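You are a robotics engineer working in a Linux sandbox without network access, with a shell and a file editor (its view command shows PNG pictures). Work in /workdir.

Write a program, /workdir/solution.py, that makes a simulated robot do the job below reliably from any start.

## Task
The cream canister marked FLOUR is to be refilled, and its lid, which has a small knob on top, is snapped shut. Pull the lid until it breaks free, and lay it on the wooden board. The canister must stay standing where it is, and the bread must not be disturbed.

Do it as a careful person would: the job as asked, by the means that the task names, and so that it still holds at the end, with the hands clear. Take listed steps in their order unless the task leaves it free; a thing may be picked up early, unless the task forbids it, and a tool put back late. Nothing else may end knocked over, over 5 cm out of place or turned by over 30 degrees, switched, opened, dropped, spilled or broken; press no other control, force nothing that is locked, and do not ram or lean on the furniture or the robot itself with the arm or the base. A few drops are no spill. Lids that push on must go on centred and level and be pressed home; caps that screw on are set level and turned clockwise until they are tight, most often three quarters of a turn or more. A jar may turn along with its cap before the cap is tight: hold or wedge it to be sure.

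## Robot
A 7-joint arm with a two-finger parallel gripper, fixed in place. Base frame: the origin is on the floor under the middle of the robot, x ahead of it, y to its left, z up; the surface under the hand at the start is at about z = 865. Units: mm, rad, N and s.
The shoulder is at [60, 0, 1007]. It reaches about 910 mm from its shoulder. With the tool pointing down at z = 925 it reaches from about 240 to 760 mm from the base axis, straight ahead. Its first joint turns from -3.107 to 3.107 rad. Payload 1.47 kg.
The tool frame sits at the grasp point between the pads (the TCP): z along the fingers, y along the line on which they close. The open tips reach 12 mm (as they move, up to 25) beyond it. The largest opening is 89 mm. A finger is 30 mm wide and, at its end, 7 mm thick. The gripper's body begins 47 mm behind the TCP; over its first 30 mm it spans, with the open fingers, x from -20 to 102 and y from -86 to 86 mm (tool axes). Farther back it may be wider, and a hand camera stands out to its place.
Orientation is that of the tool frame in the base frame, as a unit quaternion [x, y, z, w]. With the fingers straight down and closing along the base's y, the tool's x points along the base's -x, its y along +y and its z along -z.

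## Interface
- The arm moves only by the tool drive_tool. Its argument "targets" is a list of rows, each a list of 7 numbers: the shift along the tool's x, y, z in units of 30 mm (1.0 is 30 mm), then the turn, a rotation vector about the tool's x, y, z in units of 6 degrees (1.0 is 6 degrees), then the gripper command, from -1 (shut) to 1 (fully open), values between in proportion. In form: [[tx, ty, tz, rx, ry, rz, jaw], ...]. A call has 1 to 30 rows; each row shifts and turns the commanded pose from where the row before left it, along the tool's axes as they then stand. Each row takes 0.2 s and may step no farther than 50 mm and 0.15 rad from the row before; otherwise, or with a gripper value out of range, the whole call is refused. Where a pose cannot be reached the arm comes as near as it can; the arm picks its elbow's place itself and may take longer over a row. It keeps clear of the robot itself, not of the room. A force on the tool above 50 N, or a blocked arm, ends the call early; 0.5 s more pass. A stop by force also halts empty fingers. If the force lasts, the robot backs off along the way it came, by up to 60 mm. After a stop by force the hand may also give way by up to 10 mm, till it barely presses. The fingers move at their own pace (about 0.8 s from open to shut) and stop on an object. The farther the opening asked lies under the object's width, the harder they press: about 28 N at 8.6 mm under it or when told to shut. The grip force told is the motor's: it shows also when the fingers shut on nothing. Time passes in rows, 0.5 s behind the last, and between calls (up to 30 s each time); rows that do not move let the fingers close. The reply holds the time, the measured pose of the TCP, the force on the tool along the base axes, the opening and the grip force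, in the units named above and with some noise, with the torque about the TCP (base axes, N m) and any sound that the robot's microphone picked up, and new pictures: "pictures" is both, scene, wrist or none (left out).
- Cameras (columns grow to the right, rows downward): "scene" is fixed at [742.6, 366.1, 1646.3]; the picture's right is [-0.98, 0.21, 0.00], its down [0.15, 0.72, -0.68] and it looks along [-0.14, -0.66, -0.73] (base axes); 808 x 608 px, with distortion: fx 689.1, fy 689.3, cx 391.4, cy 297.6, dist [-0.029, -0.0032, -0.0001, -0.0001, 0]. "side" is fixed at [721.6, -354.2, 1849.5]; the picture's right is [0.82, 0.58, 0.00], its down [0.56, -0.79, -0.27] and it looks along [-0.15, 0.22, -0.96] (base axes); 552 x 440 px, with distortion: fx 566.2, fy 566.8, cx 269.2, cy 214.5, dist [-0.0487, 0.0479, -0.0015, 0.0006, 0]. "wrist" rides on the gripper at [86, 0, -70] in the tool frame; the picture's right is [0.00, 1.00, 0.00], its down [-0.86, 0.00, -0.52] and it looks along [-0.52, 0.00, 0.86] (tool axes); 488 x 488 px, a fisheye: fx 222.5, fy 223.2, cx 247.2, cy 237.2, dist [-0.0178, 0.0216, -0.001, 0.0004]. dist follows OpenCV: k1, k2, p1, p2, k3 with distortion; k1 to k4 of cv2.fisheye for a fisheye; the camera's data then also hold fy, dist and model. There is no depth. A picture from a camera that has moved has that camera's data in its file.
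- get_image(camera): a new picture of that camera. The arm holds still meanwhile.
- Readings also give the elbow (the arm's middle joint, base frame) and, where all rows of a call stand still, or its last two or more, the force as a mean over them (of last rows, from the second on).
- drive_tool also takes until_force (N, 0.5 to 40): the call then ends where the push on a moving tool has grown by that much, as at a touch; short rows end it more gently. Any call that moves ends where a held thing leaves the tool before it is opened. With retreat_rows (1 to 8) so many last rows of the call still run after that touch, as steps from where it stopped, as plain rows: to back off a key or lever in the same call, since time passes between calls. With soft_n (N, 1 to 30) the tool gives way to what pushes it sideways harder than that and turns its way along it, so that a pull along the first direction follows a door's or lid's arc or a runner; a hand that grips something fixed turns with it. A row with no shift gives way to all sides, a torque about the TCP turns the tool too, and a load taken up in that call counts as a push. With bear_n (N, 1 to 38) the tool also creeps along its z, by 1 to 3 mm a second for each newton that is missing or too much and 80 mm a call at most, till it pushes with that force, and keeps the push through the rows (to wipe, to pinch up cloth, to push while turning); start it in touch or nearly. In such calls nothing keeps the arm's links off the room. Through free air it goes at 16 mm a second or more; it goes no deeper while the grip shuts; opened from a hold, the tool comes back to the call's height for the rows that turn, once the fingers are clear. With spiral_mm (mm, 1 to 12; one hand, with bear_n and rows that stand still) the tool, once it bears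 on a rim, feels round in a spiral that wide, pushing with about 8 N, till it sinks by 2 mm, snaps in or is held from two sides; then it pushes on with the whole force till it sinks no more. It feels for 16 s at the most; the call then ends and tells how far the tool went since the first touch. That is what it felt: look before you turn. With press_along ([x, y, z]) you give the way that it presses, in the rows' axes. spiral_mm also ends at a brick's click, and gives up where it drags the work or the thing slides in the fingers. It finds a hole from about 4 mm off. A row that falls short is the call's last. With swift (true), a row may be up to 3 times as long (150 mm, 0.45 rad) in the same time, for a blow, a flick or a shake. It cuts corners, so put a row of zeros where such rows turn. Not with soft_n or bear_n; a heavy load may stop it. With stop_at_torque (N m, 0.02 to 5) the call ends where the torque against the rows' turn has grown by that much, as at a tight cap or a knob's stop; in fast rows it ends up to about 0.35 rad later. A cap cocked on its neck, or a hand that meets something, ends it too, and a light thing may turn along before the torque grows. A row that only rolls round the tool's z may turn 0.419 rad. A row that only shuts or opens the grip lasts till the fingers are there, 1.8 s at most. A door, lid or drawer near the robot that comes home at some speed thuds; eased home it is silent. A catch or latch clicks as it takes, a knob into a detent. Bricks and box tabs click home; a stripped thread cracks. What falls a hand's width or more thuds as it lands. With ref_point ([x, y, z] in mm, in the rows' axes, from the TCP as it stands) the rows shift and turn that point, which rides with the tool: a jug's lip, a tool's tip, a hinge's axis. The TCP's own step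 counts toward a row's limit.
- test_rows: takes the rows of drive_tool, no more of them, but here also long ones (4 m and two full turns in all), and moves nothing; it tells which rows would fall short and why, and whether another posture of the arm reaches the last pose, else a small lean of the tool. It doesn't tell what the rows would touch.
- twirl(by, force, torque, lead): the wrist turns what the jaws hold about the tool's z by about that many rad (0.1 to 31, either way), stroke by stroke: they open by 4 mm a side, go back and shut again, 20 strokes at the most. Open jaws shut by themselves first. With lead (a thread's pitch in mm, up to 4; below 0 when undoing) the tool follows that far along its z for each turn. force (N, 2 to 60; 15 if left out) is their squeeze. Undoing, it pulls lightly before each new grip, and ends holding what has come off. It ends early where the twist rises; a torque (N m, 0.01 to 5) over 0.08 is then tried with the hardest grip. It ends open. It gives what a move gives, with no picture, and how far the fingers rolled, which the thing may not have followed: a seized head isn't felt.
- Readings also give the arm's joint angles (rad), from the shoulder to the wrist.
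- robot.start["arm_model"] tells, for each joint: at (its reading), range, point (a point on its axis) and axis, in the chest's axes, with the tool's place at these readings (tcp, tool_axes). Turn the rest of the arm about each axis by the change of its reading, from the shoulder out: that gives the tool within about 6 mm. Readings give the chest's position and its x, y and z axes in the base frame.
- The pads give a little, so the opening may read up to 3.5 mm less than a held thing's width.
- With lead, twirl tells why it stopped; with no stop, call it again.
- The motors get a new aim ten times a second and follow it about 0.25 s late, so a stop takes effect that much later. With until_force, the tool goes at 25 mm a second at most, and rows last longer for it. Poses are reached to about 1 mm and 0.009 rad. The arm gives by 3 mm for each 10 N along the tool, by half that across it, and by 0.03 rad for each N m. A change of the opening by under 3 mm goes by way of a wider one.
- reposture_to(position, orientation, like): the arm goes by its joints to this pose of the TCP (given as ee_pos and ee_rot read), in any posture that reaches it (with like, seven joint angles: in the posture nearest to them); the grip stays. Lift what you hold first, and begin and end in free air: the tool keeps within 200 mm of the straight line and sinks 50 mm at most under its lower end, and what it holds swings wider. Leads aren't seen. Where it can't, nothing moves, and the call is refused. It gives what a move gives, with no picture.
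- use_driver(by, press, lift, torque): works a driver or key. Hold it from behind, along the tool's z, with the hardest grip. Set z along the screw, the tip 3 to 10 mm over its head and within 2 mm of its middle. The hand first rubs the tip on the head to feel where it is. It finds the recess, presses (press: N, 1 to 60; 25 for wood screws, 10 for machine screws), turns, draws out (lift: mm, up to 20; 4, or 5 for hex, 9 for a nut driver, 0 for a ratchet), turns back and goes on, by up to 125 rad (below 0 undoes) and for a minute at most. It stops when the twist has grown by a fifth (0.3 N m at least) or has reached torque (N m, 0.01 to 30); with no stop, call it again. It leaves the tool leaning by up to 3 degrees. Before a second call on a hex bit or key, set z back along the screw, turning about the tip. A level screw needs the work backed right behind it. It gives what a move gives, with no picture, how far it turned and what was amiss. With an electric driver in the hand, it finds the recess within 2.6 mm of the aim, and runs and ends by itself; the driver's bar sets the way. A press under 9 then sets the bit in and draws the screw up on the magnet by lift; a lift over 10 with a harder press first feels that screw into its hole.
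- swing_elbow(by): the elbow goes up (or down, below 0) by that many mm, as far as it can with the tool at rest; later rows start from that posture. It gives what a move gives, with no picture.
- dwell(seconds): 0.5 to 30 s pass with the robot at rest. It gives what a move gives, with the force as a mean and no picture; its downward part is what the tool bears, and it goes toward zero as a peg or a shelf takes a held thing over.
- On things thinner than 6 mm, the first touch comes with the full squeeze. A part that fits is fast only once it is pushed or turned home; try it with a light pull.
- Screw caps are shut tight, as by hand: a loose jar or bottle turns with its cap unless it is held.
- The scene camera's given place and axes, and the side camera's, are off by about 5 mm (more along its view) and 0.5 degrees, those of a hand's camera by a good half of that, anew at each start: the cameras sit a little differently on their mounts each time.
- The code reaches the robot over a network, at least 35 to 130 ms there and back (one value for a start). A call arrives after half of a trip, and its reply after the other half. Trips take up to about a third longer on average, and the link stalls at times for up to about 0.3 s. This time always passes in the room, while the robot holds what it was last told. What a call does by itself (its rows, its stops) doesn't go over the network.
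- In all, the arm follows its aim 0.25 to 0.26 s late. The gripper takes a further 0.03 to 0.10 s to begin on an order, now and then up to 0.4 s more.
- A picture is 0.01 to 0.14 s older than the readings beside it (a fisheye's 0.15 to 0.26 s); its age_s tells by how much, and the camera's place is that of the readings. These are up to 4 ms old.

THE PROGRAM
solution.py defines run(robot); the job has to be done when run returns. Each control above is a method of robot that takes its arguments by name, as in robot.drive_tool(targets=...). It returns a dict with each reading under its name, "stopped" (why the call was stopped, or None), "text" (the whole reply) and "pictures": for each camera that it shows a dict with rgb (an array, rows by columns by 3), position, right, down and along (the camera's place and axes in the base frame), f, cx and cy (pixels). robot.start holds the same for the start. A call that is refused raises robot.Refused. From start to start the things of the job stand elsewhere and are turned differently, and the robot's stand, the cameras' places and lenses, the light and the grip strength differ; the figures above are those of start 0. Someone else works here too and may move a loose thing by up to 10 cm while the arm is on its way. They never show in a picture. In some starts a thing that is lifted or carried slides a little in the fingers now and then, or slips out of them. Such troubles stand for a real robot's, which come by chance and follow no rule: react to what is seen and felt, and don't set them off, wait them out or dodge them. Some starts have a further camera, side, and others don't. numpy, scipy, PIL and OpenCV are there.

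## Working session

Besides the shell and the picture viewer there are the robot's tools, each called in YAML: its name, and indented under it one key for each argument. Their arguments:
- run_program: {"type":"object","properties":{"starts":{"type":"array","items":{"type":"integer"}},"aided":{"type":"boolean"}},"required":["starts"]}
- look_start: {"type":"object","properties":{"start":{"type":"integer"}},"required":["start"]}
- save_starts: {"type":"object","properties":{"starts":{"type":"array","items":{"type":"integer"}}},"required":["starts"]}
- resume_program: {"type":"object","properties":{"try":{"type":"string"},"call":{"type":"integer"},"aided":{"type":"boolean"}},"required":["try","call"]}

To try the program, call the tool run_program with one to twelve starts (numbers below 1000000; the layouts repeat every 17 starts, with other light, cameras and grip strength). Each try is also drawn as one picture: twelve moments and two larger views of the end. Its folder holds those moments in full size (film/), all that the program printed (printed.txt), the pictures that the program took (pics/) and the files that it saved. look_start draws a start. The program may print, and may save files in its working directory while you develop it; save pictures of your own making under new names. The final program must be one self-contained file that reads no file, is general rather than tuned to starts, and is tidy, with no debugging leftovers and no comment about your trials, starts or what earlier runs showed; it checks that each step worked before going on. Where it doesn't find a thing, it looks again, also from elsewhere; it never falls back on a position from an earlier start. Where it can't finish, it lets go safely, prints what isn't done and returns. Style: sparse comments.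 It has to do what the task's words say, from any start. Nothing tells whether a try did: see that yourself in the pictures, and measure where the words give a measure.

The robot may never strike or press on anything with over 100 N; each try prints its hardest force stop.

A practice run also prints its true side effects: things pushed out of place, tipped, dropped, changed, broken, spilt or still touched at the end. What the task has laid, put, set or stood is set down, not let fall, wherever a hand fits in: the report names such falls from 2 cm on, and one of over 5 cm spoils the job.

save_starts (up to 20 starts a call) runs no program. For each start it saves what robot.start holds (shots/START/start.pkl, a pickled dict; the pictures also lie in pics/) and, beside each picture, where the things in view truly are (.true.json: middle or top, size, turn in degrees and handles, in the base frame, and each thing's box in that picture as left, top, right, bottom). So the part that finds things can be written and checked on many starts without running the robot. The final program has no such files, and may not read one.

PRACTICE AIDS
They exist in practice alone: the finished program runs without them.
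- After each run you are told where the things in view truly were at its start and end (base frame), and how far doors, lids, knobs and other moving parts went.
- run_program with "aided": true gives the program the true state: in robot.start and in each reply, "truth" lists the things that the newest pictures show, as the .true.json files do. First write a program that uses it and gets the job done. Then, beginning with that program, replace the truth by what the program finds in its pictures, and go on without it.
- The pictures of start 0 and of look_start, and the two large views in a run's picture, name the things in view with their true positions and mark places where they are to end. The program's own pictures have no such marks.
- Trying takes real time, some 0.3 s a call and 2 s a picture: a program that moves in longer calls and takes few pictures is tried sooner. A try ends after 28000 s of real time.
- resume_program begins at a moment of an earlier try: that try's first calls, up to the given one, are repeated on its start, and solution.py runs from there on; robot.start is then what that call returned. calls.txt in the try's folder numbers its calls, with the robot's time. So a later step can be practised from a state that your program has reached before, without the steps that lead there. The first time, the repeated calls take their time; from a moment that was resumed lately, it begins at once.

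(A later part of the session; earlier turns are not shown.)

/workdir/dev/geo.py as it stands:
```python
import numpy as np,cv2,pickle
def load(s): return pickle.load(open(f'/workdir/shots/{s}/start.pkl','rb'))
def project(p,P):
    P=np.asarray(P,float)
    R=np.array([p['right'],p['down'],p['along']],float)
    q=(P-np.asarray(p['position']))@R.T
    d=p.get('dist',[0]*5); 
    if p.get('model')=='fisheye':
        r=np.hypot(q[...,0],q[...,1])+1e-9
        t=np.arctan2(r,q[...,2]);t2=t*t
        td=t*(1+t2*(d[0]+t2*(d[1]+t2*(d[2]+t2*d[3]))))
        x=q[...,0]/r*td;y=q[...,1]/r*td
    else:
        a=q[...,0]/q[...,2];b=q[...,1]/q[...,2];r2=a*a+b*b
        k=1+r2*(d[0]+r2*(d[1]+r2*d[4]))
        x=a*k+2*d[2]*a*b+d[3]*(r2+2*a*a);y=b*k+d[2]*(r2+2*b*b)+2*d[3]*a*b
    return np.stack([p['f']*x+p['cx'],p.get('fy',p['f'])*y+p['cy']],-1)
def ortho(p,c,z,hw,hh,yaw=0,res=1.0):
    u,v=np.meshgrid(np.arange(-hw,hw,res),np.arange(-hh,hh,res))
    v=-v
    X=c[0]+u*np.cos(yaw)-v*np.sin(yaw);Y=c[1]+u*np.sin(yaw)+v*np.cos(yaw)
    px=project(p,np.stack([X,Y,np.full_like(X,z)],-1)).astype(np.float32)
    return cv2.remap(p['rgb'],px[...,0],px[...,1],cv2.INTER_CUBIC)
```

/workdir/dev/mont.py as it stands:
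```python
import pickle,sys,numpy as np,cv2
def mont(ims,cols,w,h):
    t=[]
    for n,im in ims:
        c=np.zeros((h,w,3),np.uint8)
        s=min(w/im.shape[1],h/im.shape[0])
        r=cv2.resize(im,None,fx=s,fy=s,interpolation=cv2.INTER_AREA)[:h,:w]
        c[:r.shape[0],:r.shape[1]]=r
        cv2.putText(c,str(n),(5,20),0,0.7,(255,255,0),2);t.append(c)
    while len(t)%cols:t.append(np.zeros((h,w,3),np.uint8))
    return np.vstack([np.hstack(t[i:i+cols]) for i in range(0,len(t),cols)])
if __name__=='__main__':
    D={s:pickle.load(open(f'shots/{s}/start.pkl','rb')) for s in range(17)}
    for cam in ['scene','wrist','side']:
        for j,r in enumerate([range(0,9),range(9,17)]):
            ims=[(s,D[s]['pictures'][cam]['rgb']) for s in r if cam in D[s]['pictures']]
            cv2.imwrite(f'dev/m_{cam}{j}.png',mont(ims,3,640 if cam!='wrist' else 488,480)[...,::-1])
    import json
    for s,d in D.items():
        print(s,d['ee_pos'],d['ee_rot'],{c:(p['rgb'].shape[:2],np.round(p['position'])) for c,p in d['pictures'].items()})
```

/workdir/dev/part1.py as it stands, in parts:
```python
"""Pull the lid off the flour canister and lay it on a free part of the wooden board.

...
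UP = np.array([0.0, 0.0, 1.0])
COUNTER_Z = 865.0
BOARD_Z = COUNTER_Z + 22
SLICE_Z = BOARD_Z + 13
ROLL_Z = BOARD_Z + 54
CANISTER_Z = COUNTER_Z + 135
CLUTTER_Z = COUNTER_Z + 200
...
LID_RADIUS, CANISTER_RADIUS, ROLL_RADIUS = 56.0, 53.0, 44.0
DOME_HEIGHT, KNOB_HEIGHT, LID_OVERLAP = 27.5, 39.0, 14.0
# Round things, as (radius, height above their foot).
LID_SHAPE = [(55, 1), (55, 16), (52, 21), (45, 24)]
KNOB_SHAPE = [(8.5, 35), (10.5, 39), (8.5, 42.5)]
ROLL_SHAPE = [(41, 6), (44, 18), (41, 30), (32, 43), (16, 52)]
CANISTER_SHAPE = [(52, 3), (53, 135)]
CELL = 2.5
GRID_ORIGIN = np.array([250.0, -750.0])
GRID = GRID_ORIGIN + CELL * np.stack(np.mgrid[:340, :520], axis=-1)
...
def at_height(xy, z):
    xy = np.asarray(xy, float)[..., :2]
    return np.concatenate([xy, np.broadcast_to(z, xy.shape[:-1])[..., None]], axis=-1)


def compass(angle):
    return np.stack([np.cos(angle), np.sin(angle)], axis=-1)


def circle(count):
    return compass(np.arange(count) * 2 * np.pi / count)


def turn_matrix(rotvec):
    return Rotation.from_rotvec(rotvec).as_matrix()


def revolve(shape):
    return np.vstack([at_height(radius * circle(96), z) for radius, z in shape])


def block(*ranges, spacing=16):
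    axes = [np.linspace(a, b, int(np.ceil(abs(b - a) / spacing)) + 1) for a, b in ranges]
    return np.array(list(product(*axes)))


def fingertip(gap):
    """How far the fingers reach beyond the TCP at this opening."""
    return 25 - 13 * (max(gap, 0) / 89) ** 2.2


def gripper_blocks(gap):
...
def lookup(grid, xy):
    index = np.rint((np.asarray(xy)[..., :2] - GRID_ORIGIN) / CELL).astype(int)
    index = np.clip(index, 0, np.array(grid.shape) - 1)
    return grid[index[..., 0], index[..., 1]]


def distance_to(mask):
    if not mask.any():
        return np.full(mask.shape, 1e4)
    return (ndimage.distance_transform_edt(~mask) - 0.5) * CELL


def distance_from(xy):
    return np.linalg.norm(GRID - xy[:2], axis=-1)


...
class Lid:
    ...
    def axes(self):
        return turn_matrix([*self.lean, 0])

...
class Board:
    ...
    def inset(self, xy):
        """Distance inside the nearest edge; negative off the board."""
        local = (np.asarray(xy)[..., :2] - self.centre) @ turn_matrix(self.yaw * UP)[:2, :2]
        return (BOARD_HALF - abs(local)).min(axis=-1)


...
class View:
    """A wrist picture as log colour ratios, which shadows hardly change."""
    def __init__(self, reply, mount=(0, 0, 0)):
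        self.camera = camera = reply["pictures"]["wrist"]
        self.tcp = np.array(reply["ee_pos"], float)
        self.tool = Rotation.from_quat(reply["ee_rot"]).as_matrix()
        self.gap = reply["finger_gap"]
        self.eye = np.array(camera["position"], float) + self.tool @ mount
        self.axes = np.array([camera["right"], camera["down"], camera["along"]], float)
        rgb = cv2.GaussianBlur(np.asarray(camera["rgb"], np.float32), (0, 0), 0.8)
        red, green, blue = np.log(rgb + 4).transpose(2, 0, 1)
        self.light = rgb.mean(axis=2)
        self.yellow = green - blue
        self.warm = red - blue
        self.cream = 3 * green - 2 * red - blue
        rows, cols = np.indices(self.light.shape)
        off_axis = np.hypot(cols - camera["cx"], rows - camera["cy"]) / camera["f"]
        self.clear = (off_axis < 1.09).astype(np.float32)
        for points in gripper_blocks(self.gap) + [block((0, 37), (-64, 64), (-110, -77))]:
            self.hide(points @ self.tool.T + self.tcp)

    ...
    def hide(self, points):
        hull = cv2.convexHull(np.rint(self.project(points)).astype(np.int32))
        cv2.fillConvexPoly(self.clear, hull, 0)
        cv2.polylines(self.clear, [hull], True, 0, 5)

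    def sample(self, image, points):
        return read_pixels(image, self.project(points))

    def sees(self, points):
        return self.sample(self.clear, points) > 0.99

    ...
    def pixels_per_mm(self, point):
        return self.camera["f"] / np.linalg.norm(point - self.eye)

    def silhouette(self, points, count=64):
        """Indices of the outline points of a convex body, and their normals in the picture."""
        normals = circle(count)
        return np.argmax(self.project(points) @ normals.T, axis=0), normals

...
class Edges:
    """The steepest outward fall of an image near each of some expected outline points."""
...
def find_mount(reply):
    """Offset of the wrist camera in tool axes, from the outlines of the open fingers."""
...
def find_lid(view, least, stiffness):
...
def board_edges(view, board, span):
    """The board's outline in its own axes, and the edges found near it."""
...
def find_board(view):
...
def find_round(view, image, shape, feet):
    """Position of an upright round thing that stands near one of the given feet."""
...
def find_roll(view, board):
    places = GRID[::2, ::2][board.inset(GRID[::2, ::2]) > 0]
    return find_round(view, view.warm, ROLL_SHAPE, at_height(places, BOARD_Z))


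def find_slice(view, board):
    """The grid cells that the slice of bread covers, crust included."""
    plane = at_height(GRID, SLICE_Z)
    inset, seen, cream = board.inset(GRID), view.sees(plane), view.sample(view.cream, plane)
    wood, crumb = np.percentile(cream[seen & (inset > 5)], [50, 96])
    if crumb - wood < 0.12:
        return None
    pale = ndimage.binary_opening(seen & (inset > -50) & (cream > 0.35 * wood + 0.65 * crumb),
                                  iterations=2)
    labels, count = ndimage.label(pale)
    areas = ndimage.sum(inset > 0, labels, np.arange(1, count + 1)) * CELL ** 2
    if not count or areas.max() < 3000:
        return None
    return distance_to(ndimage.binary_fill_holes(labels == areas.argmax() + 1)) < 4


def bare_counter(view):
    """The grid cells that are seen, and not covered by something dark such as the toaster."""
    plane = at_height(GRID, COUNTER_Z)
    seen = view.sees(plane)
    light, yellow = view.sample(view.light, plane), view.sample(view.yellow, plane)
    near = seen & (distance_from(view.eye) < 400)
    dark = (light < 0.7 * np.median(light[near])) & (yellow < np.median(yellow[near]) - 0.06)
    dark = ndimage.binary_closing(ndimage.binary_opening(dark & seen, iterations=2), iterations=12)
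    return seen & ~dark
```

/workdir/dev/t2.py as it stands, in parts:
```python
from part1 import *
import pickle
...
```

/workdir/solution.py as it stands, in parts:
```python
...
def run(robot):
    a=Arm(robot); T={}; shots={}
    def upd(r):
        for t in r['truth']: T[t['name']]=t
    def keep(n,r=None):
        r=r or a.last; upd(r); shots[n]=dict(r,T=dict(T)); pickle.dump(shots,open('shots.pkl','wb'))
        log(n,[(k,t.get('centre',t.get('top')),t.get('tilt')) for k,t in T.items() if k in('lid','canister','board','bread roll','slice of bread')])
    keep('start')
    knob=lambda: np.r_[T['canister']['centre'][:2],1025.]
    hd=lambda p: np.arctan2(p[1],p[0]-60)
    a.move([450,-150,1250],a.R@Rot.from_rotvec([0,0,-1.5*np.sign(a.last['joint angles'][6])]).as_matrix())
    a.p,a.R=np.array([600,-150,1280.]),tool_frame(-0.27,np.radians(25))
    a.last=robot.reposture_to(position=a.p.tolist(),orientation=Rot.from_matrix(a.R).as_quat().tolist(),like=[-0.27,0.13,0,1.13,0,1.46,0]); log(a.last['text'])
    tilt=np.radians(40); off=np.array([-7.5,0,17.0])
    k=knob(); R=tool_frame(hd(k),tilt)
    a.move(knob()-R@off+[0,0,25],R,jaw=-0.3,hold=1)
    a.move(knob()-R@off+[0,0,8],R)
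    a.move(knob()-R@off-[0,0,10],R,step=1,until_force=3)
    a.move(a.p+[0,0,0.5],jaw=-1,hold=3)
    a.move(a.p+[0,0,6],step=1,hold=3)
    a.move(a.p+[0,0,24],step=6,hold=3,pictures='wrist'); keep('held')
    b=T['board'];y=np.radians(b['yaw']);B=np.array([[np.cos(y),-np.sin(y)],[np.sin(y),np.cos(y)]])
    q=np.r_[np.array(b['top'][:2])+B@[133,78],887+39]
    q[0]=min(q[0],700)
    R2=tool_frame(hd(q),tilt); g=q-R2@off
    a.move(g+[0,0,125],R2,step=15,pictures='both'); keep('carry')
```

View /workdir/dev/o.png

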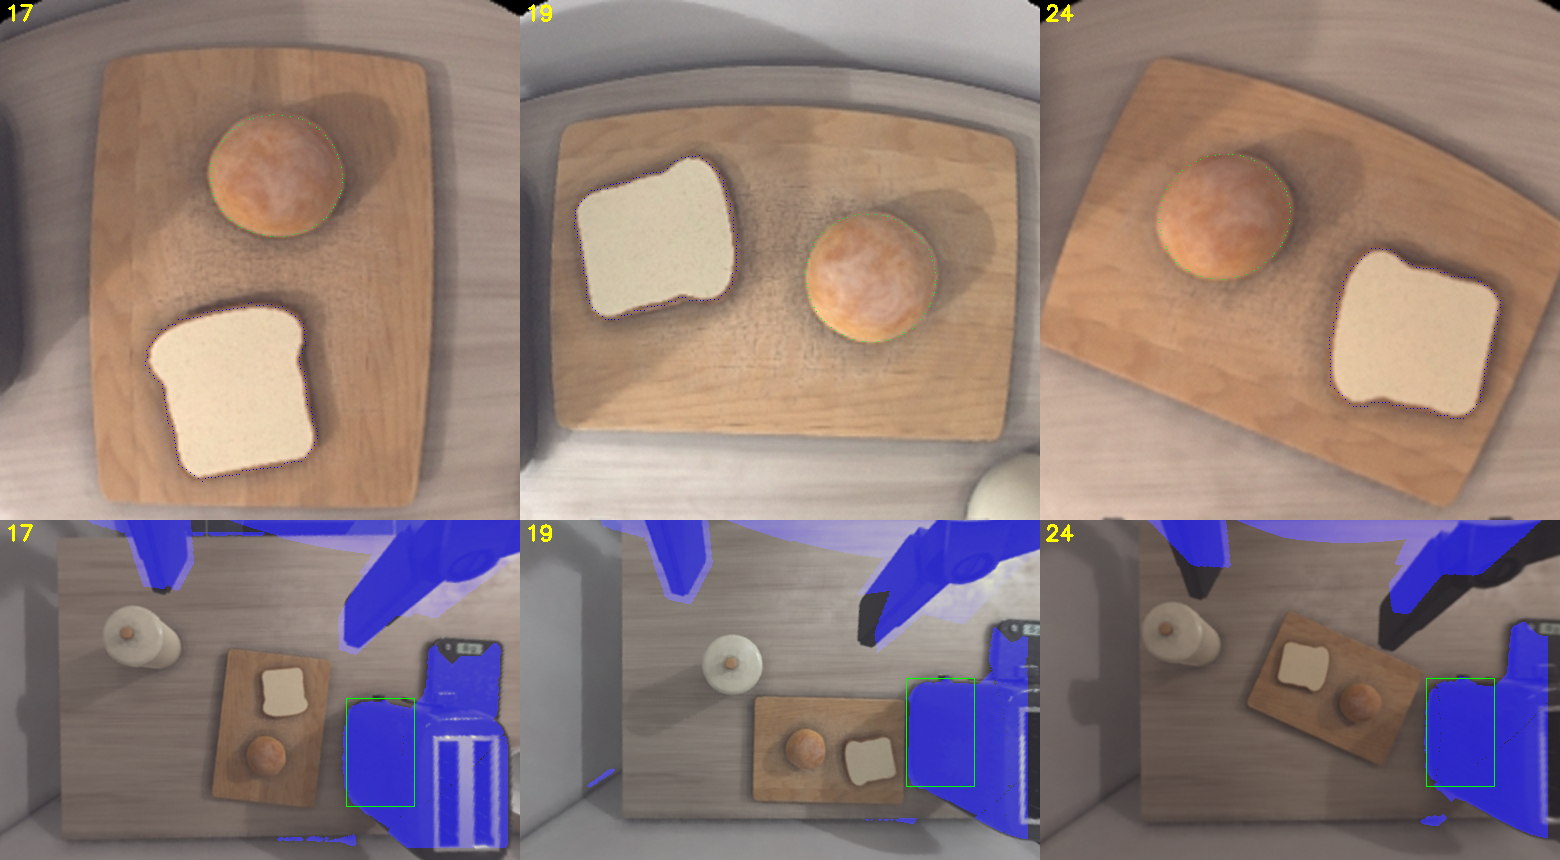

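```bash
cd /workdir/dev; python3 - <<'E'
s=open('part1.py').read()
s=s.replace("LID_SHAPE = [(55, 1), (55, 16), (52, 21), (45, 24)]","LID_SHAPE = [(55.4, 1), (55.4, 16), (52, 21), (45, 24)]")
s=s.replace("        self.warm = red - blue\n","        self.warm = red - blue\n        self.pale = green - red\n")
s=s[:s.index("def bare_counter")]+'''def find_clutter(views):
    """The grid cells under large dark things, such as the toaster."""
    plane = at_height(GRID, COUNTER_Z)
    covered = bare = np.zeros(GRID.shape[:2], bool)
    for view in views:
        seen = view.sees(plane)
        light, yellow = view.sample(view.light, plane), view.sample(view.yellow, plane)
        near = seen & (distance_from(view.eye) < 400)
        dark = (light < 0.7 * np.median(light[near])) & (yellow < np.median(yellow[near]) - 0.06)
        dark = ndimage.binary_opening(dark & seen, iterations=2)
        dark = ndimage.binary_closing(dark, iterations=12, border_value=1) & seen
        covered, bare = covered | dark, bare | (seen & ~dark)
    beyond_front_edge = np.maximum.accumulate(ndimage.binary_opening(bare, iterations=4), axis=0)
    return ndimage.binary_opening(covered & ~bare & beyond_front_edge, np.ones((15, 15)))
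'''
open('part1.py','w').write(s)
E
cat > part2.py <<'E'


# ---------------------------------------------------------------- moving

class Setback(Exception):
    """A step did not work; the job goes on from a fresh look."""


def tool_frame(heading, tilt):
    """Fingers down, leaning out by tilt toward the heading, the camera on the upper side."""
    out = at_height(compass(heading), 0)
    x, z = out * np.cos(tilt) + UP * np.sin(tilt), out * np.sin(tilt) - UP * np.cos(tilt)
    return np.stack([x, np.cross(z, x), z], axis=-1)


class Arm:
    STRETCH, WRIST_BACK, WRIST_ASIDE = 641.0, 247.0, 76.0
    FULL_GAP = 89.0
    SAFE_Z = CLUTTER_Z + 35

    def __init__(self, robot):
        self.robot, self.reply = robot, robot.start
        self.shoulder = (np.array(self.reply["chest position"], float)
                         + np.array(self.reply["arm_model"]["point"][0]) @ self.reply["chest axes"])
        self.tcp, self.tool = self.measured()
        self.gap = self.FULL_GAP

    def measured(self):
        return (np.array(self.reply["ee_pos"], float),
                Rotation.from_quat(self.reply["ee_rot"]).as_matrix())

    def bearing(self, point):
        return np.arctan2(point[..., 1] - self.shoulder[1], point[..., 0] - self.shoulder[0])

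    def reaches(self, tcp, tool):
        flange = tcp - self.WRIST_BACK * tool[..., 2] - self.shoulder
        across = np.linalg.norm(np.cross(flange, tool[..., 2]), axis=-1) - self.WRIST_ASIDE
        return np.hypot(np.sum(flange * tool[..., 2], axis=-1), across) < self.STRETCH

    def overhead(self, tcp, tool):
        """The nearest place in reach that is above everything on the counter."""
        point = at_height(tcp, max(tcp[2], self.SAFE_Z))
        for _ in range(40):
            if not self.reaches(point, tool):
                point[:2] -= 5 * compass(self.bearing(point))
        return point

    def holding(self):
        return self.gap == 0 and self.reply["finger_gap"] > 12

    def follow(self, poses, rest=0, **options):
        """Drive through the poses, one row each; False if the arm stopped on the way."""
        poses = list(poses) + [poses[-1]] * rest
        for first in range(0, len(poses), 30):
            rows = []
            for tcp, tool in poses[first:first + 30]:
                shift = self.tool.T @ (tcp - self.tcp) / 30
                turn = Rotation.from_matrix(self.tool.T @ tool).as_rotvec(degrees=True) / 6
                rows.append(np.r_[shift, turn, 2 * self.gap / self.FULL_GAP - 1].tolist())
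                self.tcp, self.tool = tcp, tool
            try:
                self.reply = self.robot.drive_tool(targets=rows, **options)
            finally:
                arrived = self.confirm()
            if not arrived:
                return False
        return True

    def confirm(self):
        """Whether the arm is where it was sent; if not, go on from where it is."""
        tcp, tool = self.measured()
        twist = Rotation.from_matrix(self.tool.T @ tool).magnitude()
        short = self.reply["stopped"] or "out of reach" in self.reply["text"]
        if not short and np.linalg.norm(tcp - self.tcp) < 12 and twist < 0.06:
            return True
        self.tcp = tcp
        if twist > 0.012:
            self.tool = tool
        return False

    def try_move(self, tcp, tool=None, step=35, **options):
        turn = Rotation.from_matrix(self.tool.T @ (self.tool if tool is None else tool)).as_rotvec()
        count = int(max(np.linalg.norm(tcp - self.tcp) / step, np.linalg.norm(turn) / 0.12)) + 1
        return self.follow([(self.tcp + part * (tcp - self.tcp), self.tool @ turn_matrix(part * turn))
                            for part in np.arange(1, count + 1) / count], **options)

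    def move(self, tcp, tool=None, **options):
        if not self.try_move(tcp, tool, **options):
            raise Setback(self.reply["stopped"] or "the arm did not get to its aim")

    def touch(self, shift, force):
        """Creep along the shift; True if something was met."""
        return not self.try_move(self.tcp + shift, step=1.2, until_force=force)

    def set_gap(self, gap):
        self.gap = gap
        self.try_move(self.tcp, rest=3)

    def load(self):
        return -self.reply.get("mean force", self.reply["force"])[2]

    def unfold(self, tcp, tool):
        """From any start posture to one with the elbow up and the last joint mid-range."""
        roll = -1.4 * np.sign(self.reply["joint angles"][6])
        self.try_move(tcp - [100, 0, 40], self.tool @ turn_matrix(roll * UP))
        try:
            self.reply = self.robot.reposture_to(
                position=tcp.tolist(), orientation=Rotation.from_matrix(tool).as_quat().tolist(),
                like=[float(self.bearing(tcp)), 0.1, 0.0, 1.1, 0.0, 1.6, 0.0])
            self.tcp, self.tool = tcp, tool
            self.confirm()
        except self.robot.Refused:
            self.try_move(self.tcp, self.tool @ turn_matrix(-self.reply["joint angles"][6] * UP))


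# ---------------------------------------------------------------- planning

APPROACH_GAP = 36.0
CARRY_CLEARANCE = 22.0
BREAD_CLEARANCE = 9.0
HAND = np.vstack(gripper_blocks(APPROACH_GAP) + [
    block((-37, 37), (-64, 64), (-150, -77), spacing=37),       # body
    block((-62, -37), (-25, 25), (-128, -76), spacing=26),      # box on its back
    block((70, 106), (-18, 18), (-100, -58), spacing=42),       # camera
    block((-40, 40), (-40, 40), (-200, -170), spacing=40),      # flange
    block((-120, -40), (-65, 65), (-285, -205), spacing=45)])   # wrist


@dataclass
class Grip:
    """How the hand holds the knob: its tilt, and its swing off the line from the shoulder."""
    arm: Arm
    tilt: float
    swing: float

    def pose(self, foot, axes=np.eye(3)):
        """Tool pose that has the knob as deep between the pads as the lid's dome allows."""
        from_side = np.interp(np.degrees(self.tilt), [0, 10, 20, 45], [15, 11, 9, 7.5])
        from_tip = (KNOB_HEIGHT - DOME_HEIGHT - from_side * np.sin(self.tilt)) / np.cos(self.tilt)
        tool = axes @ tool_frame(self.arm.bearing(foot) + self.swing, self.tilt)
        knob = foot + KNOB_HEIGHT * axes[:, 2]
        return knob - tool @ [from_side - 15, 0, fingertip(21) - from_tip], tool


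class Scene:
    """What stands on the counter, as maps of heights and distances."""

    def __init__(self, board, roll, slice_cells, canister, clutter):
        self.board, self.roll, self.slice_cells, self.canister = board, roll, slice_cells, canister
        self.inset = board.inset(GRID)
        things = [(distance_to(self.inset > 0), BOARD_Z, 5),
                  (distance_to(slice_cells), SLICE_Z, 5),
                  (distance_from(roll) - ROLL_RADIUS, ROLL_Z, 6),
                  (distance_from(canister) - CANISTER_RADIUS, CANISTER_Z, 14),
                  (distance_to(clutter), CLUTTER_Z, 10)]
        self.bread_gap = np.minimum(things[1][0], things[2][0]) - LID_RADIUS
        self.tall_gap = np.min([distance for distance, _, _ in things[2:]], axis=0) - LID_RADIUS
        self.heights, self.under_lid = (
            np.max([np.where(distance < radius + margin, top, COUNTER_Z)
                    for distance, top, margin in things], axis=0) for radius in (0, LID_RADIUS))

    def hand_clearance(self, tcp, tool):
        points = tcp[..., None, :] + HAND @ np.swapaxes(tool, -1, -2)
        return (points[..., 2] - lookup(self.heights, points)).min(axis=-1)

    def pick_grip(self, arm, lid, tilt):
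        lift = lookup(self.under_lid, lid.foot) + CARRY_CLEARANCE + 5
        for swing in np.radians(sorted(range(-90, 91, 15), key=abs)):
            grip = Grip(arm, tilt, swing)
            tcp, tool = grip.pose(lid.foot, lid.axes)
            way_in = np.linspace(tcp, arm.overhead(tcp, tool), 6)
            if (arm.reaches(tcp + 25 * lid.axes[:, 2], tool)
                    and arm.reaches(*grip.pose(at_height(lid.foot, lift)))
                    and self.hand_clearance(way_in, tool).min() > 6):
                return grip
        return None

    def spots(self, arm, on_board):
        """Places for the lid's foot and their merits; off the board, places to take a new grip."""
        if on_board:
            free = (self.under_lid == BOARD_Z) & (self.inset > 22) & (self.bread_gap > 6)
            merit = (np.minimum(self.inset, LID_RADIUS + 10) + 0.1 * np.minimum(self.bread_gap, 40)
                     + 2 * np.minimum(self.bread_gap, BREAD_CLEARANCE))
        else:
            free = (self.under_lid == COUNTER_Z) & (self.tall_gap > 60) & (abs(self.inset + 85) < 5)
            merit = -abs(distance_from(arm.shoulder) - 580) / 10
        return at_height(GRID[free], self.under_lid[free]), merit[free]

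    def best_spot(self, arm, tilt, on_board=True):
        """(merit, grip, foot) of the best place that this tilt can lay the lid on, or None."""
        feet, merits = self.spots(arm, on_board)
        options = []
        for swing in np.radians([0, -15, 15, -30, 30]):
            grip = Grip(arm, tilt, swing)
            tcp, tool = grip.pose(feet)
            usable = (arm.reaches(tcp + (CARRY_CLEARANCE + 18) * UP, tool)
                      & (self.hand_clearance(tcp, tool) > 6))
            if usable.any():
                best = np.argmax(np.where(usable, merits, -np.inf))
                options.append((merits[best] - 6 * tilt - 4 * abs(swing), grip, feet[best]))
        return max(options, key=lambda option: option[0], default=None)

    def choose_grip(self, arm, lid):
        """The grip, as upright as may be, that serves both to take the lid and to lay it down."""
        options = []
        for tilt in np.radians(np.arange(0, 51, 5)):
            grip = self.pick_grip(arm, lid, tilt)
            if grip:
                spot = self.best_spot(arm, tilt)
                options.append(((spot[0] if spot else -tilt) - 4 * abs(grip.swing), grip))
        if not options:
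            raise Setback("the hand cannot get at the lid's knob")
        return max(options, key=lambda option: option[0])[1]

    def carry_height(self, grip, xy):
        for_hand = 12 - self.hand_clearance(*grip.pose(at_height(xy, 0)))
        for_lid = np.maximum(lookup(self.under_lid, xy), BOARD_Z) + CARRY_CLEARANCE
        return np.maximum(for_hand, for_lid)

    def route(self, grip, start, goal):
        """A way for the lid's foot that goes round things, most of all the bread, where it can."""
        cells = GRID[::2, ::2]
        height = np.array([self.carry_height(grip, row) for row in cells])
        cost = (1 + (height - BOARD_Z - CARRY_CLEARANCE) / 20
                + np.clip(-self.bread_gap[::2, ::2] / 5 + 2, 0, 6)
                + np.clip(3 - self.tall_gap[::2, ::2] / 12, 0, 3)
                + 200 * ~grip.arm.reaches(*grip.pose(at_height(cells, height))))
        track = np.vstack([start[:2], cheapest_track(cells, cost, start, goal), goal[:2]])
        track[1:-1] = ndimage.gaussian_filter1d(track, 1.5, axis=0, mode="nearest")[1:-1]
        height = self.carry_height(grip, track)
        height[0] = max(height[0], start[2])
        run = path_lengths(track)
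        height = np.max(height - 3 * abs(run[:, None] - run), axis=1)
        path = np.vstack([start, at_height(track, height), goal + CARRY_CLEARANCE * UP])
        run = path_lengths(path)
        pace = np.ones(int(run[-1] / 14) + 4)
        pace[[0, 1, -2, -1]] = 0.3, 0.7, 0.6, 0.25
        stops = np.cumsum(pace) / pace.sum() * run[-1]
        return np.stack([np.interp(stops, run, column) for column in path.T], axis=-1)

    def still_matches(self, view):
        """False if the picture shows that the board or the bread is no longer in its place."""
        view.hide(revolve(CANISTER_SHAPE) + at_height(self.canister, COUNTER_Z))
        scale = view.pixels_per_mm(at_height(self.roll, BOARD_Z))
        roll = revolve(ROLL_SHAPE) + at_height(self.roll, BOARD_Z)
        index, normals = view.silhouette(roll)
        roll_edges = Edges(view, view.warm, roll[index], normals, 4 * scale, 0.03)
        view.hide(roll)
        rim_edges = board_edges(view, self.board, 5 * scale)[1]
        crumb = at_height(GRID[ndimage.binary_erosion(self.slice_cells, iterations=4)], SLICE_Z)
        wood = at_height(GRID[(self.inset > 10) & ~self.slice_cells], BOARD_Z)
        crumb, wood = (view.sample(view.pale, points[view.sees(points)]) for points in (crumb, wood))
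        shares = [edges.found.sum() / edges.visible.sum() if edges.visible.sum() >= 24 else 1
                  for edges in (roll_edges, rim_edges)]
        shares.append(np.mean(crumb > np.median(wood) + 0.08) if min(len(crumb), len(wood)) > 200 else 1)
        log("match", np.round(shares, 2), roll_edges.visible.sum(), rim_edges.visible.sum(), len(crumb))
        return shares[0] > 0.5 and shares[1] > 0.7 and shares[2] > 0.85


def path_lengths(path):
    return np.r_[0, np.cumsum(np.linalg.norm(np.diff(path, axis=0), axis=1))]


def cheapest_track(cells, cost, start, goal):
    index = np.arange(cost.size).reshape(cost.shape)
    places, cost = cells.reshape(-1, 2), cost.ravel()
    strides = [(0, 1), (1, 0), (1, 1), (1, -1), (1, 2), (2, 1), (1, -2), (2, -1)]
    tails = np.tile(index[2:-2, 2:-2].ravel(), len(strides))
    heads = np.concatenate([np.roll(index, stride, (0, 1))[2:-2, 2:-2].ravel() for stride in strides])
    weights = np.linalg.norm(places[heads] - places[tails], axis=1) * (cost[heads] + cost[tails])
    first, last = (np.linalg.norm(places - end[:2], axis=1).argmin() for end in (start, goal))
    graph = coo_matrix((weights, (tails, heads)), shape=(cost.size, cost.size))
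    toward_goal = dijkstra(graph, directed=False, indices=last, return_predecessors=True)[1]
    track = [first]
    while toward_goal[track[-1]] >= 0:
        track.append(toward_goal[track[-1]])
    return places[track]


# ---------------------------------------------------------------- the job

class Job:
    ROUNDS = 8
    LOOKOUTS = [(-15, 590), (-35, 540), (10, 600), (-22, 400), (-22, 720)]  # bearing, distance

    def __init__(self, robot):
        self.robot, self.arm = robot, Arm(robot)
        self.mount = self.scene = self.grip = self.canister = self.spot = None
        self.opened = False

    def run(self):
        self.arm.unfold(*self.viewpoint(self.lookouts()[0], COUNTER_Z + 510, 15))
        problem = None
        for _ in range(self.ROUNDS):
            try:
                if self.work():
                    print("Done: the lid lies on the board, clear of the bread.")
                    return
                problem = "the lid was not seen to lie well on the board"
            except (Setback, self.robot.Refused) as setback:
                problem = str(setback)
                print("Setback:", problem)
                self.back_off()
        self.give_up(problem)

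    def work(self):
        """Look, and do what is left; True if nothing is."""
        if not self.arm.holding():
            lid = self.survey()
            if self.lies_well(lid):
                return True
            self.take(lid)
        self.carry()
        self.lay_down()
        return False

    def lies_well(self, lid):
        return (self.spot is not None and np.linalg.norm(lid.lean) < 0.1
                and abs(lid.foot[2] - BOARD_Z) < 12
                and self.scene.board.inset(lid.foot) > max(18, self.scene.board.inset(self.spot) - 8)
                and lookup(self.scene.bread_gap, lid.foot) > 1.5)

    def back_off(self):
        arm = self.arm
        arm.try_move(arm.tcp, rest=3)
        if arm.gap == 0 and not arm.holding():
            arm.set_gap(APPROACH_GAP)
        arm.try_move(arm.tcp + 25 * UP, step=12)
        arm.try_move(arm.overhead(arm.tcp, arm.tool), step=25)

    def give_up(self, problem):
        if self.arm.holding():
            self.arm.try_move(self.arm.tcp + (COUNTER_Z - 5 - self.held_foot()[2]) * UP,
                              step=4, until_force=3)
            self.arm.set_gap(APPROACH_GAP)
            self.back_off()
        left = "laying the lid on the board" if self.opened else "pulling the lid off, laying it down"
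        print(f"Not done: {left} ({problem}).")

    # Looking

    def lookouts(self):
        return [at_height(self.arm.shoulder[:2] + distance * compass(np.radians(bearing)), COUNTER_Z)
                for bearing, distance in self.LOOKOUTS]

    def viewpoint(self, point, eye_z, lean):
        """A tool pose with the camera as nearly above the point as the arm and its load allow."""
        arm, heading = self.arm, self.arm.bearing(point)
        for back in range(0, 600, 10):
            slant = np.arctan2(back, eye_z - point[2])
            tilt = self.grip.tilt if arm.holding() else np.radians(lean) + slant
            tool = tool_frame(heading, tilt)
            tcp = at_height(point[:2] - back * compass(heading), eye_z) - tool @ [86, 0, -70]
            if arm.reaches(tcp, tool) and (slant > tilt - 0.15 or not arm.holding()):
                break
        return tcp, tool

    def look(self, pose=None):
        arm = self.arm
        if pose:
            if not arm.holding():
                arm.gap = arm.FULL_GAP
            arm.move(*pose, step=20 if arm.holding() else 35)
        arm.move(arm.tcp, rest=1, pictures="wrist")
        if self.mount is None and arm.gap == arm.FULL_GAP:
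            self.mount = find_mount(arm.reply)
            log("mount", self.mount)
        view = View(arm.reply, np.zeros(3) if self.mount is None else self.mount)
        if arm.holding():
            view.hide(1.12 * revolve(LID_SHAPE) + self.held_foot())
        return view

    def survey(self):
        """Find everything anew; gives the lid, unless it is in the hand."""
        missing = None
        for lookout in self.lookouts():
            try:
                return self.survey_from(self.look(self.viewpoint(lookout, COUNTER_Z + 510, 15)))
            except NotSeen as error:
                missing = error
                log("not seen", error)
        raise Setback(f"{missing} could not be found")

    def survey_from(self, wide):
        lid = None if self.arm.holding() else required(find_lid(wide, 0.3, 2), "the lid")
        board = required(find_board(wide), "the board")
        close = self.look(self.viewpoint(at_height(board.centre, BOARD_Z), BOARD_Z + 350, 10))
        views = [wide, close]
        if lid:
            log("rough", lid)
            lid = self.inspect(lid)
            for view in views:
                view.hide(1.04 * revolve(LID_SHAPE) @ lid.axes.T + lid.foot)
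        self.locate_canister(wide, lid)
        close.hide(revolve(CANISTER_SHAPE) + at_height(self.canister, COUNTER_Z))
        board = required(find_board(close), "the board")
        self.scene = Scene(board, required(find_roll(close, board), "the roll"),
                           required(find_slice(close, board), "the slice of bread"),
                           self.canister, find_clutter(views))
        log("scene", board, self.scene.roll, self.canister, lid)
        return lid

    def inspect(self, lid):
        for _ in range(3):
            aim = lid.knob
            view = self.look(self.viewpoint(aim, max(aim[2] + 175, Arm.SAFE_Z + 105), 25))
            lid = required(find_lid(view, 0.45, 0.3), "the lid")
            if np.linalg.norm((lid.knob - aim)[:2]) < 25:
                break
        return lid

    def locate_canister(self, view, lid):
        if not self.opened:
            self.canister = lid.foot[:2]
            return
        places = GRID[::2, ::2][distance_from(self.canister)[::2, ::2] < 115]
        found = find_round(view, view.pale, CANISTER_SHAPE, at_height(places, COUNTER_Z))
        log("canister", found, self.canister)
        if found is not None and np.linalg.norm(found - self.canister) > 10:
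            print("The canister no longer stands where it was opened.")
            self.canister = found

    # Handling

    def held_foot(self):
        tcp, tool = self.grip.pose(np.zeros(3))
        knob = self.arm.tcp + self.arm.tool @ tool.T @ (KNOB_HEIGHT * UP - tcp)
        return knob - KNOB_HEIGHT * UP

    def take(self, lid):
        arm, self.spot = self.arm, None
        if np.linalg.norm(lid.lean) < 0.06:
            lid = Lid(lid.knob - KNOB_HEIGHT * UP, np.zeros(2))
        self.grip = self.scene.choose_grip(arm, lid)
        log("grip", np.degrees([self.grip.tilt, self.grip.swing]))
        (tcp, tool), normal = self.grip.pose(lid.foot, lid.axes), lid.axes[:, 2]
        arm.gap = APPROACH_GAP
        arm.move(arm.overhead(tcp + 25 * normal, tool), tool)
        arm.move(tcp + 25 * normal, step=20)
        view = self.look()
        nearby = lid.knob - KNOB_HEIGHT * UP + block((-8, 8), (-8, 8), (0, 0), spacing=1)
        knob = find_round(view, view.warm, KNOB_SHAPE, nearby)
        log("knob", knob, lid.knob)
        if knob is None or np.linalg.norm((at_height(knob, lid.knob[2]) - lid.knob) @ tool / [2, 1, 2]) > 4:
            raise Setback("the knob is no longer under the hand")
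        arm.move(tcp + 8 * normal, step=5, until_force=4)
        if not arm.touch(-18 * normal, 2.5):
            raise Setback("the fingertips did not meet the lid")
        log("touch", (arm.tcp - tcp) @ normal)
        arm.gap = 25
        arm.move(arm.tcp + 1.2 * normal)
        arm.set_gap(0)
        if not 17 < arm.reply["finger_gap"] < 25:
            arm.set_gap(APPROACH_GAP)
            raise Setback("the fingers did not close on the knob")
        if not self.opened:
            self.pull_free()
        lift = max(self.scene.carry_height(self.grip, lid.foot), lid.foot[2] + CARRY_CLEARANCE)
        arm.move(arm.tcp + (lift - self.held_foot()[2]) * UP, step=6)
        arm.move(*self.grip.pose(at_height(lid.knob, lift)), step=6)

    def pull_free(self):
        """Pull straight up, more sharply each time if the canister comes along."""
        arm, seat = self.arm, self.arm.tcp
        for step in (1, 4, 10):
            arm.move(seat + 8 * UP, step=step, rest=5)
            if "pop" in str(arm.reply.get("heard")) or arm.load() < 1.3:
                self.opened = True
                return
            arm.move(seat, step=1)
        arm.set_gap(APPROACH_GAP)
        raise Setback("the lid did not break free")

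    def carry(self):
        """Bring the lid above its place, looking on the way whether anything has been moved."""
        arm = self.arm
        for _ in range(3):
            tilt = self.grip.tilt
            option = self.scene.best_spot(arm, tilt) or self.scene.best_spot(arm, tilt, False)
            if not option:
                raise Setback("no free place for the lid is in reach")
            _, grip, spot = option
            log("spot", spot, np.degrees(grip.swing), self.scene.board.inset(spot), lookup(self.scene.bread_gap, spot))
            self.swing_to(grip)
            if self.travel(self.scene.route(grip, self.held_foot(), spot)):
                self.goal = spot
                return
            arm.move(arm.overhead(arm.tcp, arm.tool) + 30 * UP, step=15)
            self.survey()
        raise Setback("the things on the board keep moving")

    def swing_to(self, grip):
        if grip.swing != self.grip.swing:
            foot = self.held_foot()
            foot[2] = max(foot[2], *(self.scene.carry_height(Grip(self.arm, grip.tilt, swing), foot)
                                     for swing in np.linspace(self.grip.swing, grip.swing, 9)))
            self.arm.move(*self.grip.pose(foot), step=12)
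            self.arm.move(*grip.pose(foot))
        self.grip = grip

    def travel(self, route):
        log("route", np.rint(route[::4]).astype(int).tolist())
        for leg in np.array_split(route, len(route) // 22 + 1):
            if not self.scene.still_matches(self.look()):
                return False
            if not self.arm.follow([self.grip.pose(foot) for foot in leg]) or not self.arm.holding():
                raise Setback("the arm stopped on its way" if self.arm.holding()
                              else "the lid slipped out of the fingers")
        return self.scene.still_matches(self.look())

    def lay_down(self):
        arm = self.arm
        tcp = self.grip.pose(self.goal)[0]
        if not arm.touch(tcp - 6 * UP - arm.tcp, 2.5):
            raise Setback("the lid met nothing to lie on")
        log("down", arm.tcp - tcp)
        if arm.holding() and arm.tcp[2] > tcp[2] + 2:
            arm.touch(tcp - 2 * UP - arm.tcp, 7)  # levels a lid that has turned in the fingers
            log("down", arm.tcp - tcp)
        if not arm.holding():
            raise Setback("the lid slipped out of the fingers")
        arm.set_gap(APPROACH_GAP)
        self.spot = self.goal
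        self.back_off()


def run(robot):
    Job(robot).run()
E
python3 - <<'E'
s=open('/workdir/dev/part2.py').read()
s=s.replace('''class Job:''','''class NotSeen(Exception):
    """The named thing does not show from this viewpoint."""


def required(thing, name):
    if thing is None:
        raise NotSeen(name)
    return thing


class Job:''')
open('/workdir/dev/main.py','w').write(open('/workdir/dev/part1.py').read()+s)
E
rm part2.py; mv part1.py part1_old.py; sed -i 's/from part1 /from main /' t1.py t2.py
cat > tail.py <<'E'


import pickle, time
np.set_printoptions(precision=2, suppress=True, linewidth=200)
def log(*a): print(*a, file=open('log.txt', 'a'))
class Spy:
    def __init__(s, r): s.r = r; s.start = r.start; s.Refused = r.Refused; s.n = 0; s.shots = {}
    def __getattr__(s, name):
        def call(**k):
            r = getattr(s.r, name)(**k); s.n += 1
            log('   #', s.n, r.get('time_s'), r.get('ee_pos'), r.get('finger_gap'), r.get('mean force', ''), r.get('heard', ''), (r['stopped'] or '')[:60], 'OUT OF REACH ' + r['text'][-120:] if 'out of reach' in r['text'] else '', 'PIC' if r.get('pictures') else '')
            if r.get('pictures'): s.shots[s.n] = r
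            return r
        return call
def run(robot):
    spy = Spy(robot)
    try: Job(spy).run()
    finally: pickle.dump(spy.shots, open('shots.pkl', 'wb'))
E
cat > build.sh <<'E'
#!/bin/sh
cd /workdir/dev
if [ "$1" = final ]; then grep -v '^ *log(' main.py > ../solution.py; else cat main.py tail.py $1 > ../solution.py; fi
python3 -m py_compile ../solution.py
E
chmod +x build.sh; ./build.sh; cat > t3.py <<'E'
import sys;sys.path.insert(0,'..')
from solution import *
import solution; solution.log=print
from mont import mont
ims=[]
for s in [17,18,19,20,22,23,24,25]:
    S=pickle.load(open(f'../runs/006_start{s}/shots.pkl','rb'));m=find_mount(S['over'])
    class R: start=S['start']
    arm=Arm(R);w,v,h=[View(S[n],m) for n in['over','board','h1']];lid=find_lid(h,.4,.3);b=find_board(v)
    t=time.time();sc=Scene(b,find_roll(v,b),find_slice(v,b),lid.foot[:2],find_clutter([w,v]));t1=time.time()
    g=sc.choose_grip(arm,lid);t2=time.time();_,g2,spot=sc.best_spot(arm,g.tilt)
    r=sc.route(g2,at_height(lid.foot,1022),spot);t3=time.time()
    print(s,np.degrees([g.tilt,g.swing,g2.swing]),spot,b.inset(spot).round(1),lookup(sc.bread_gap,spot).round(1),len(r),np.diff([t,t1,t2,t3]),len(HAND))
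    im=cv2.cvtColor(np.clip((sc.heights-860)**.5*17,0,255).astype(np.uint8),cv2.COLOR_GRAY2RGB)
    for p in r: cv2.circle(im,tuple(((p[:2]-GRID_ORIGIN)/CELL).astype(int)[::-1]),2,(int(min(255,(p[2]-909)*6)),200,0),-1)
    cv2.circle(im,tuple(((spot[:2]-GRID_ORIGIN)/CELL).astype(int)[::-1]),22,(0,255,255),1)
    ims.append((s,im[:,50:470]))
cv2.imwrite('o.png',mont(ims,4,420,340)[...,::-1])
E
python3 t3.py
```

```text
17 [40.  0.  0.] [905. -20. 887.] 49.4 9.6 65 [0.66 1.71 1.81] 473
18 [20.  0.  0.] [812.5  60.  887. ] 48.3 11.2 42 [0.73 1.35 1.67] 473
19 [35.  0.  0.] [ 885. -120.  887.] 50.1 8.9 31 [0.73 1.63 1.72] 473
20 [0. 0. 0.] [702.5 -40.  887. ] 49.5 10.7 34 [0.69 2.03 1.64] 473
22 [5. 0. 0.] [742.5  20.  887. ] 50.4 9.5 41 [0.65 1.62 1.71] 473
23 [40.  0.  0.] [ 862.5 -282.5  887. ] 49.0 10.2 35 [0.7  1.63 1.77] 473
24 [0. 0. 0.] [652.5 130.  887. ] 50.6 8.2 51 [0.66 1.59 1.74] 473
25 [40.  0.  0.] [892.5 -80.  887. ] 49.6 9.9 66 [0.66 1.25 1.65] 473
```

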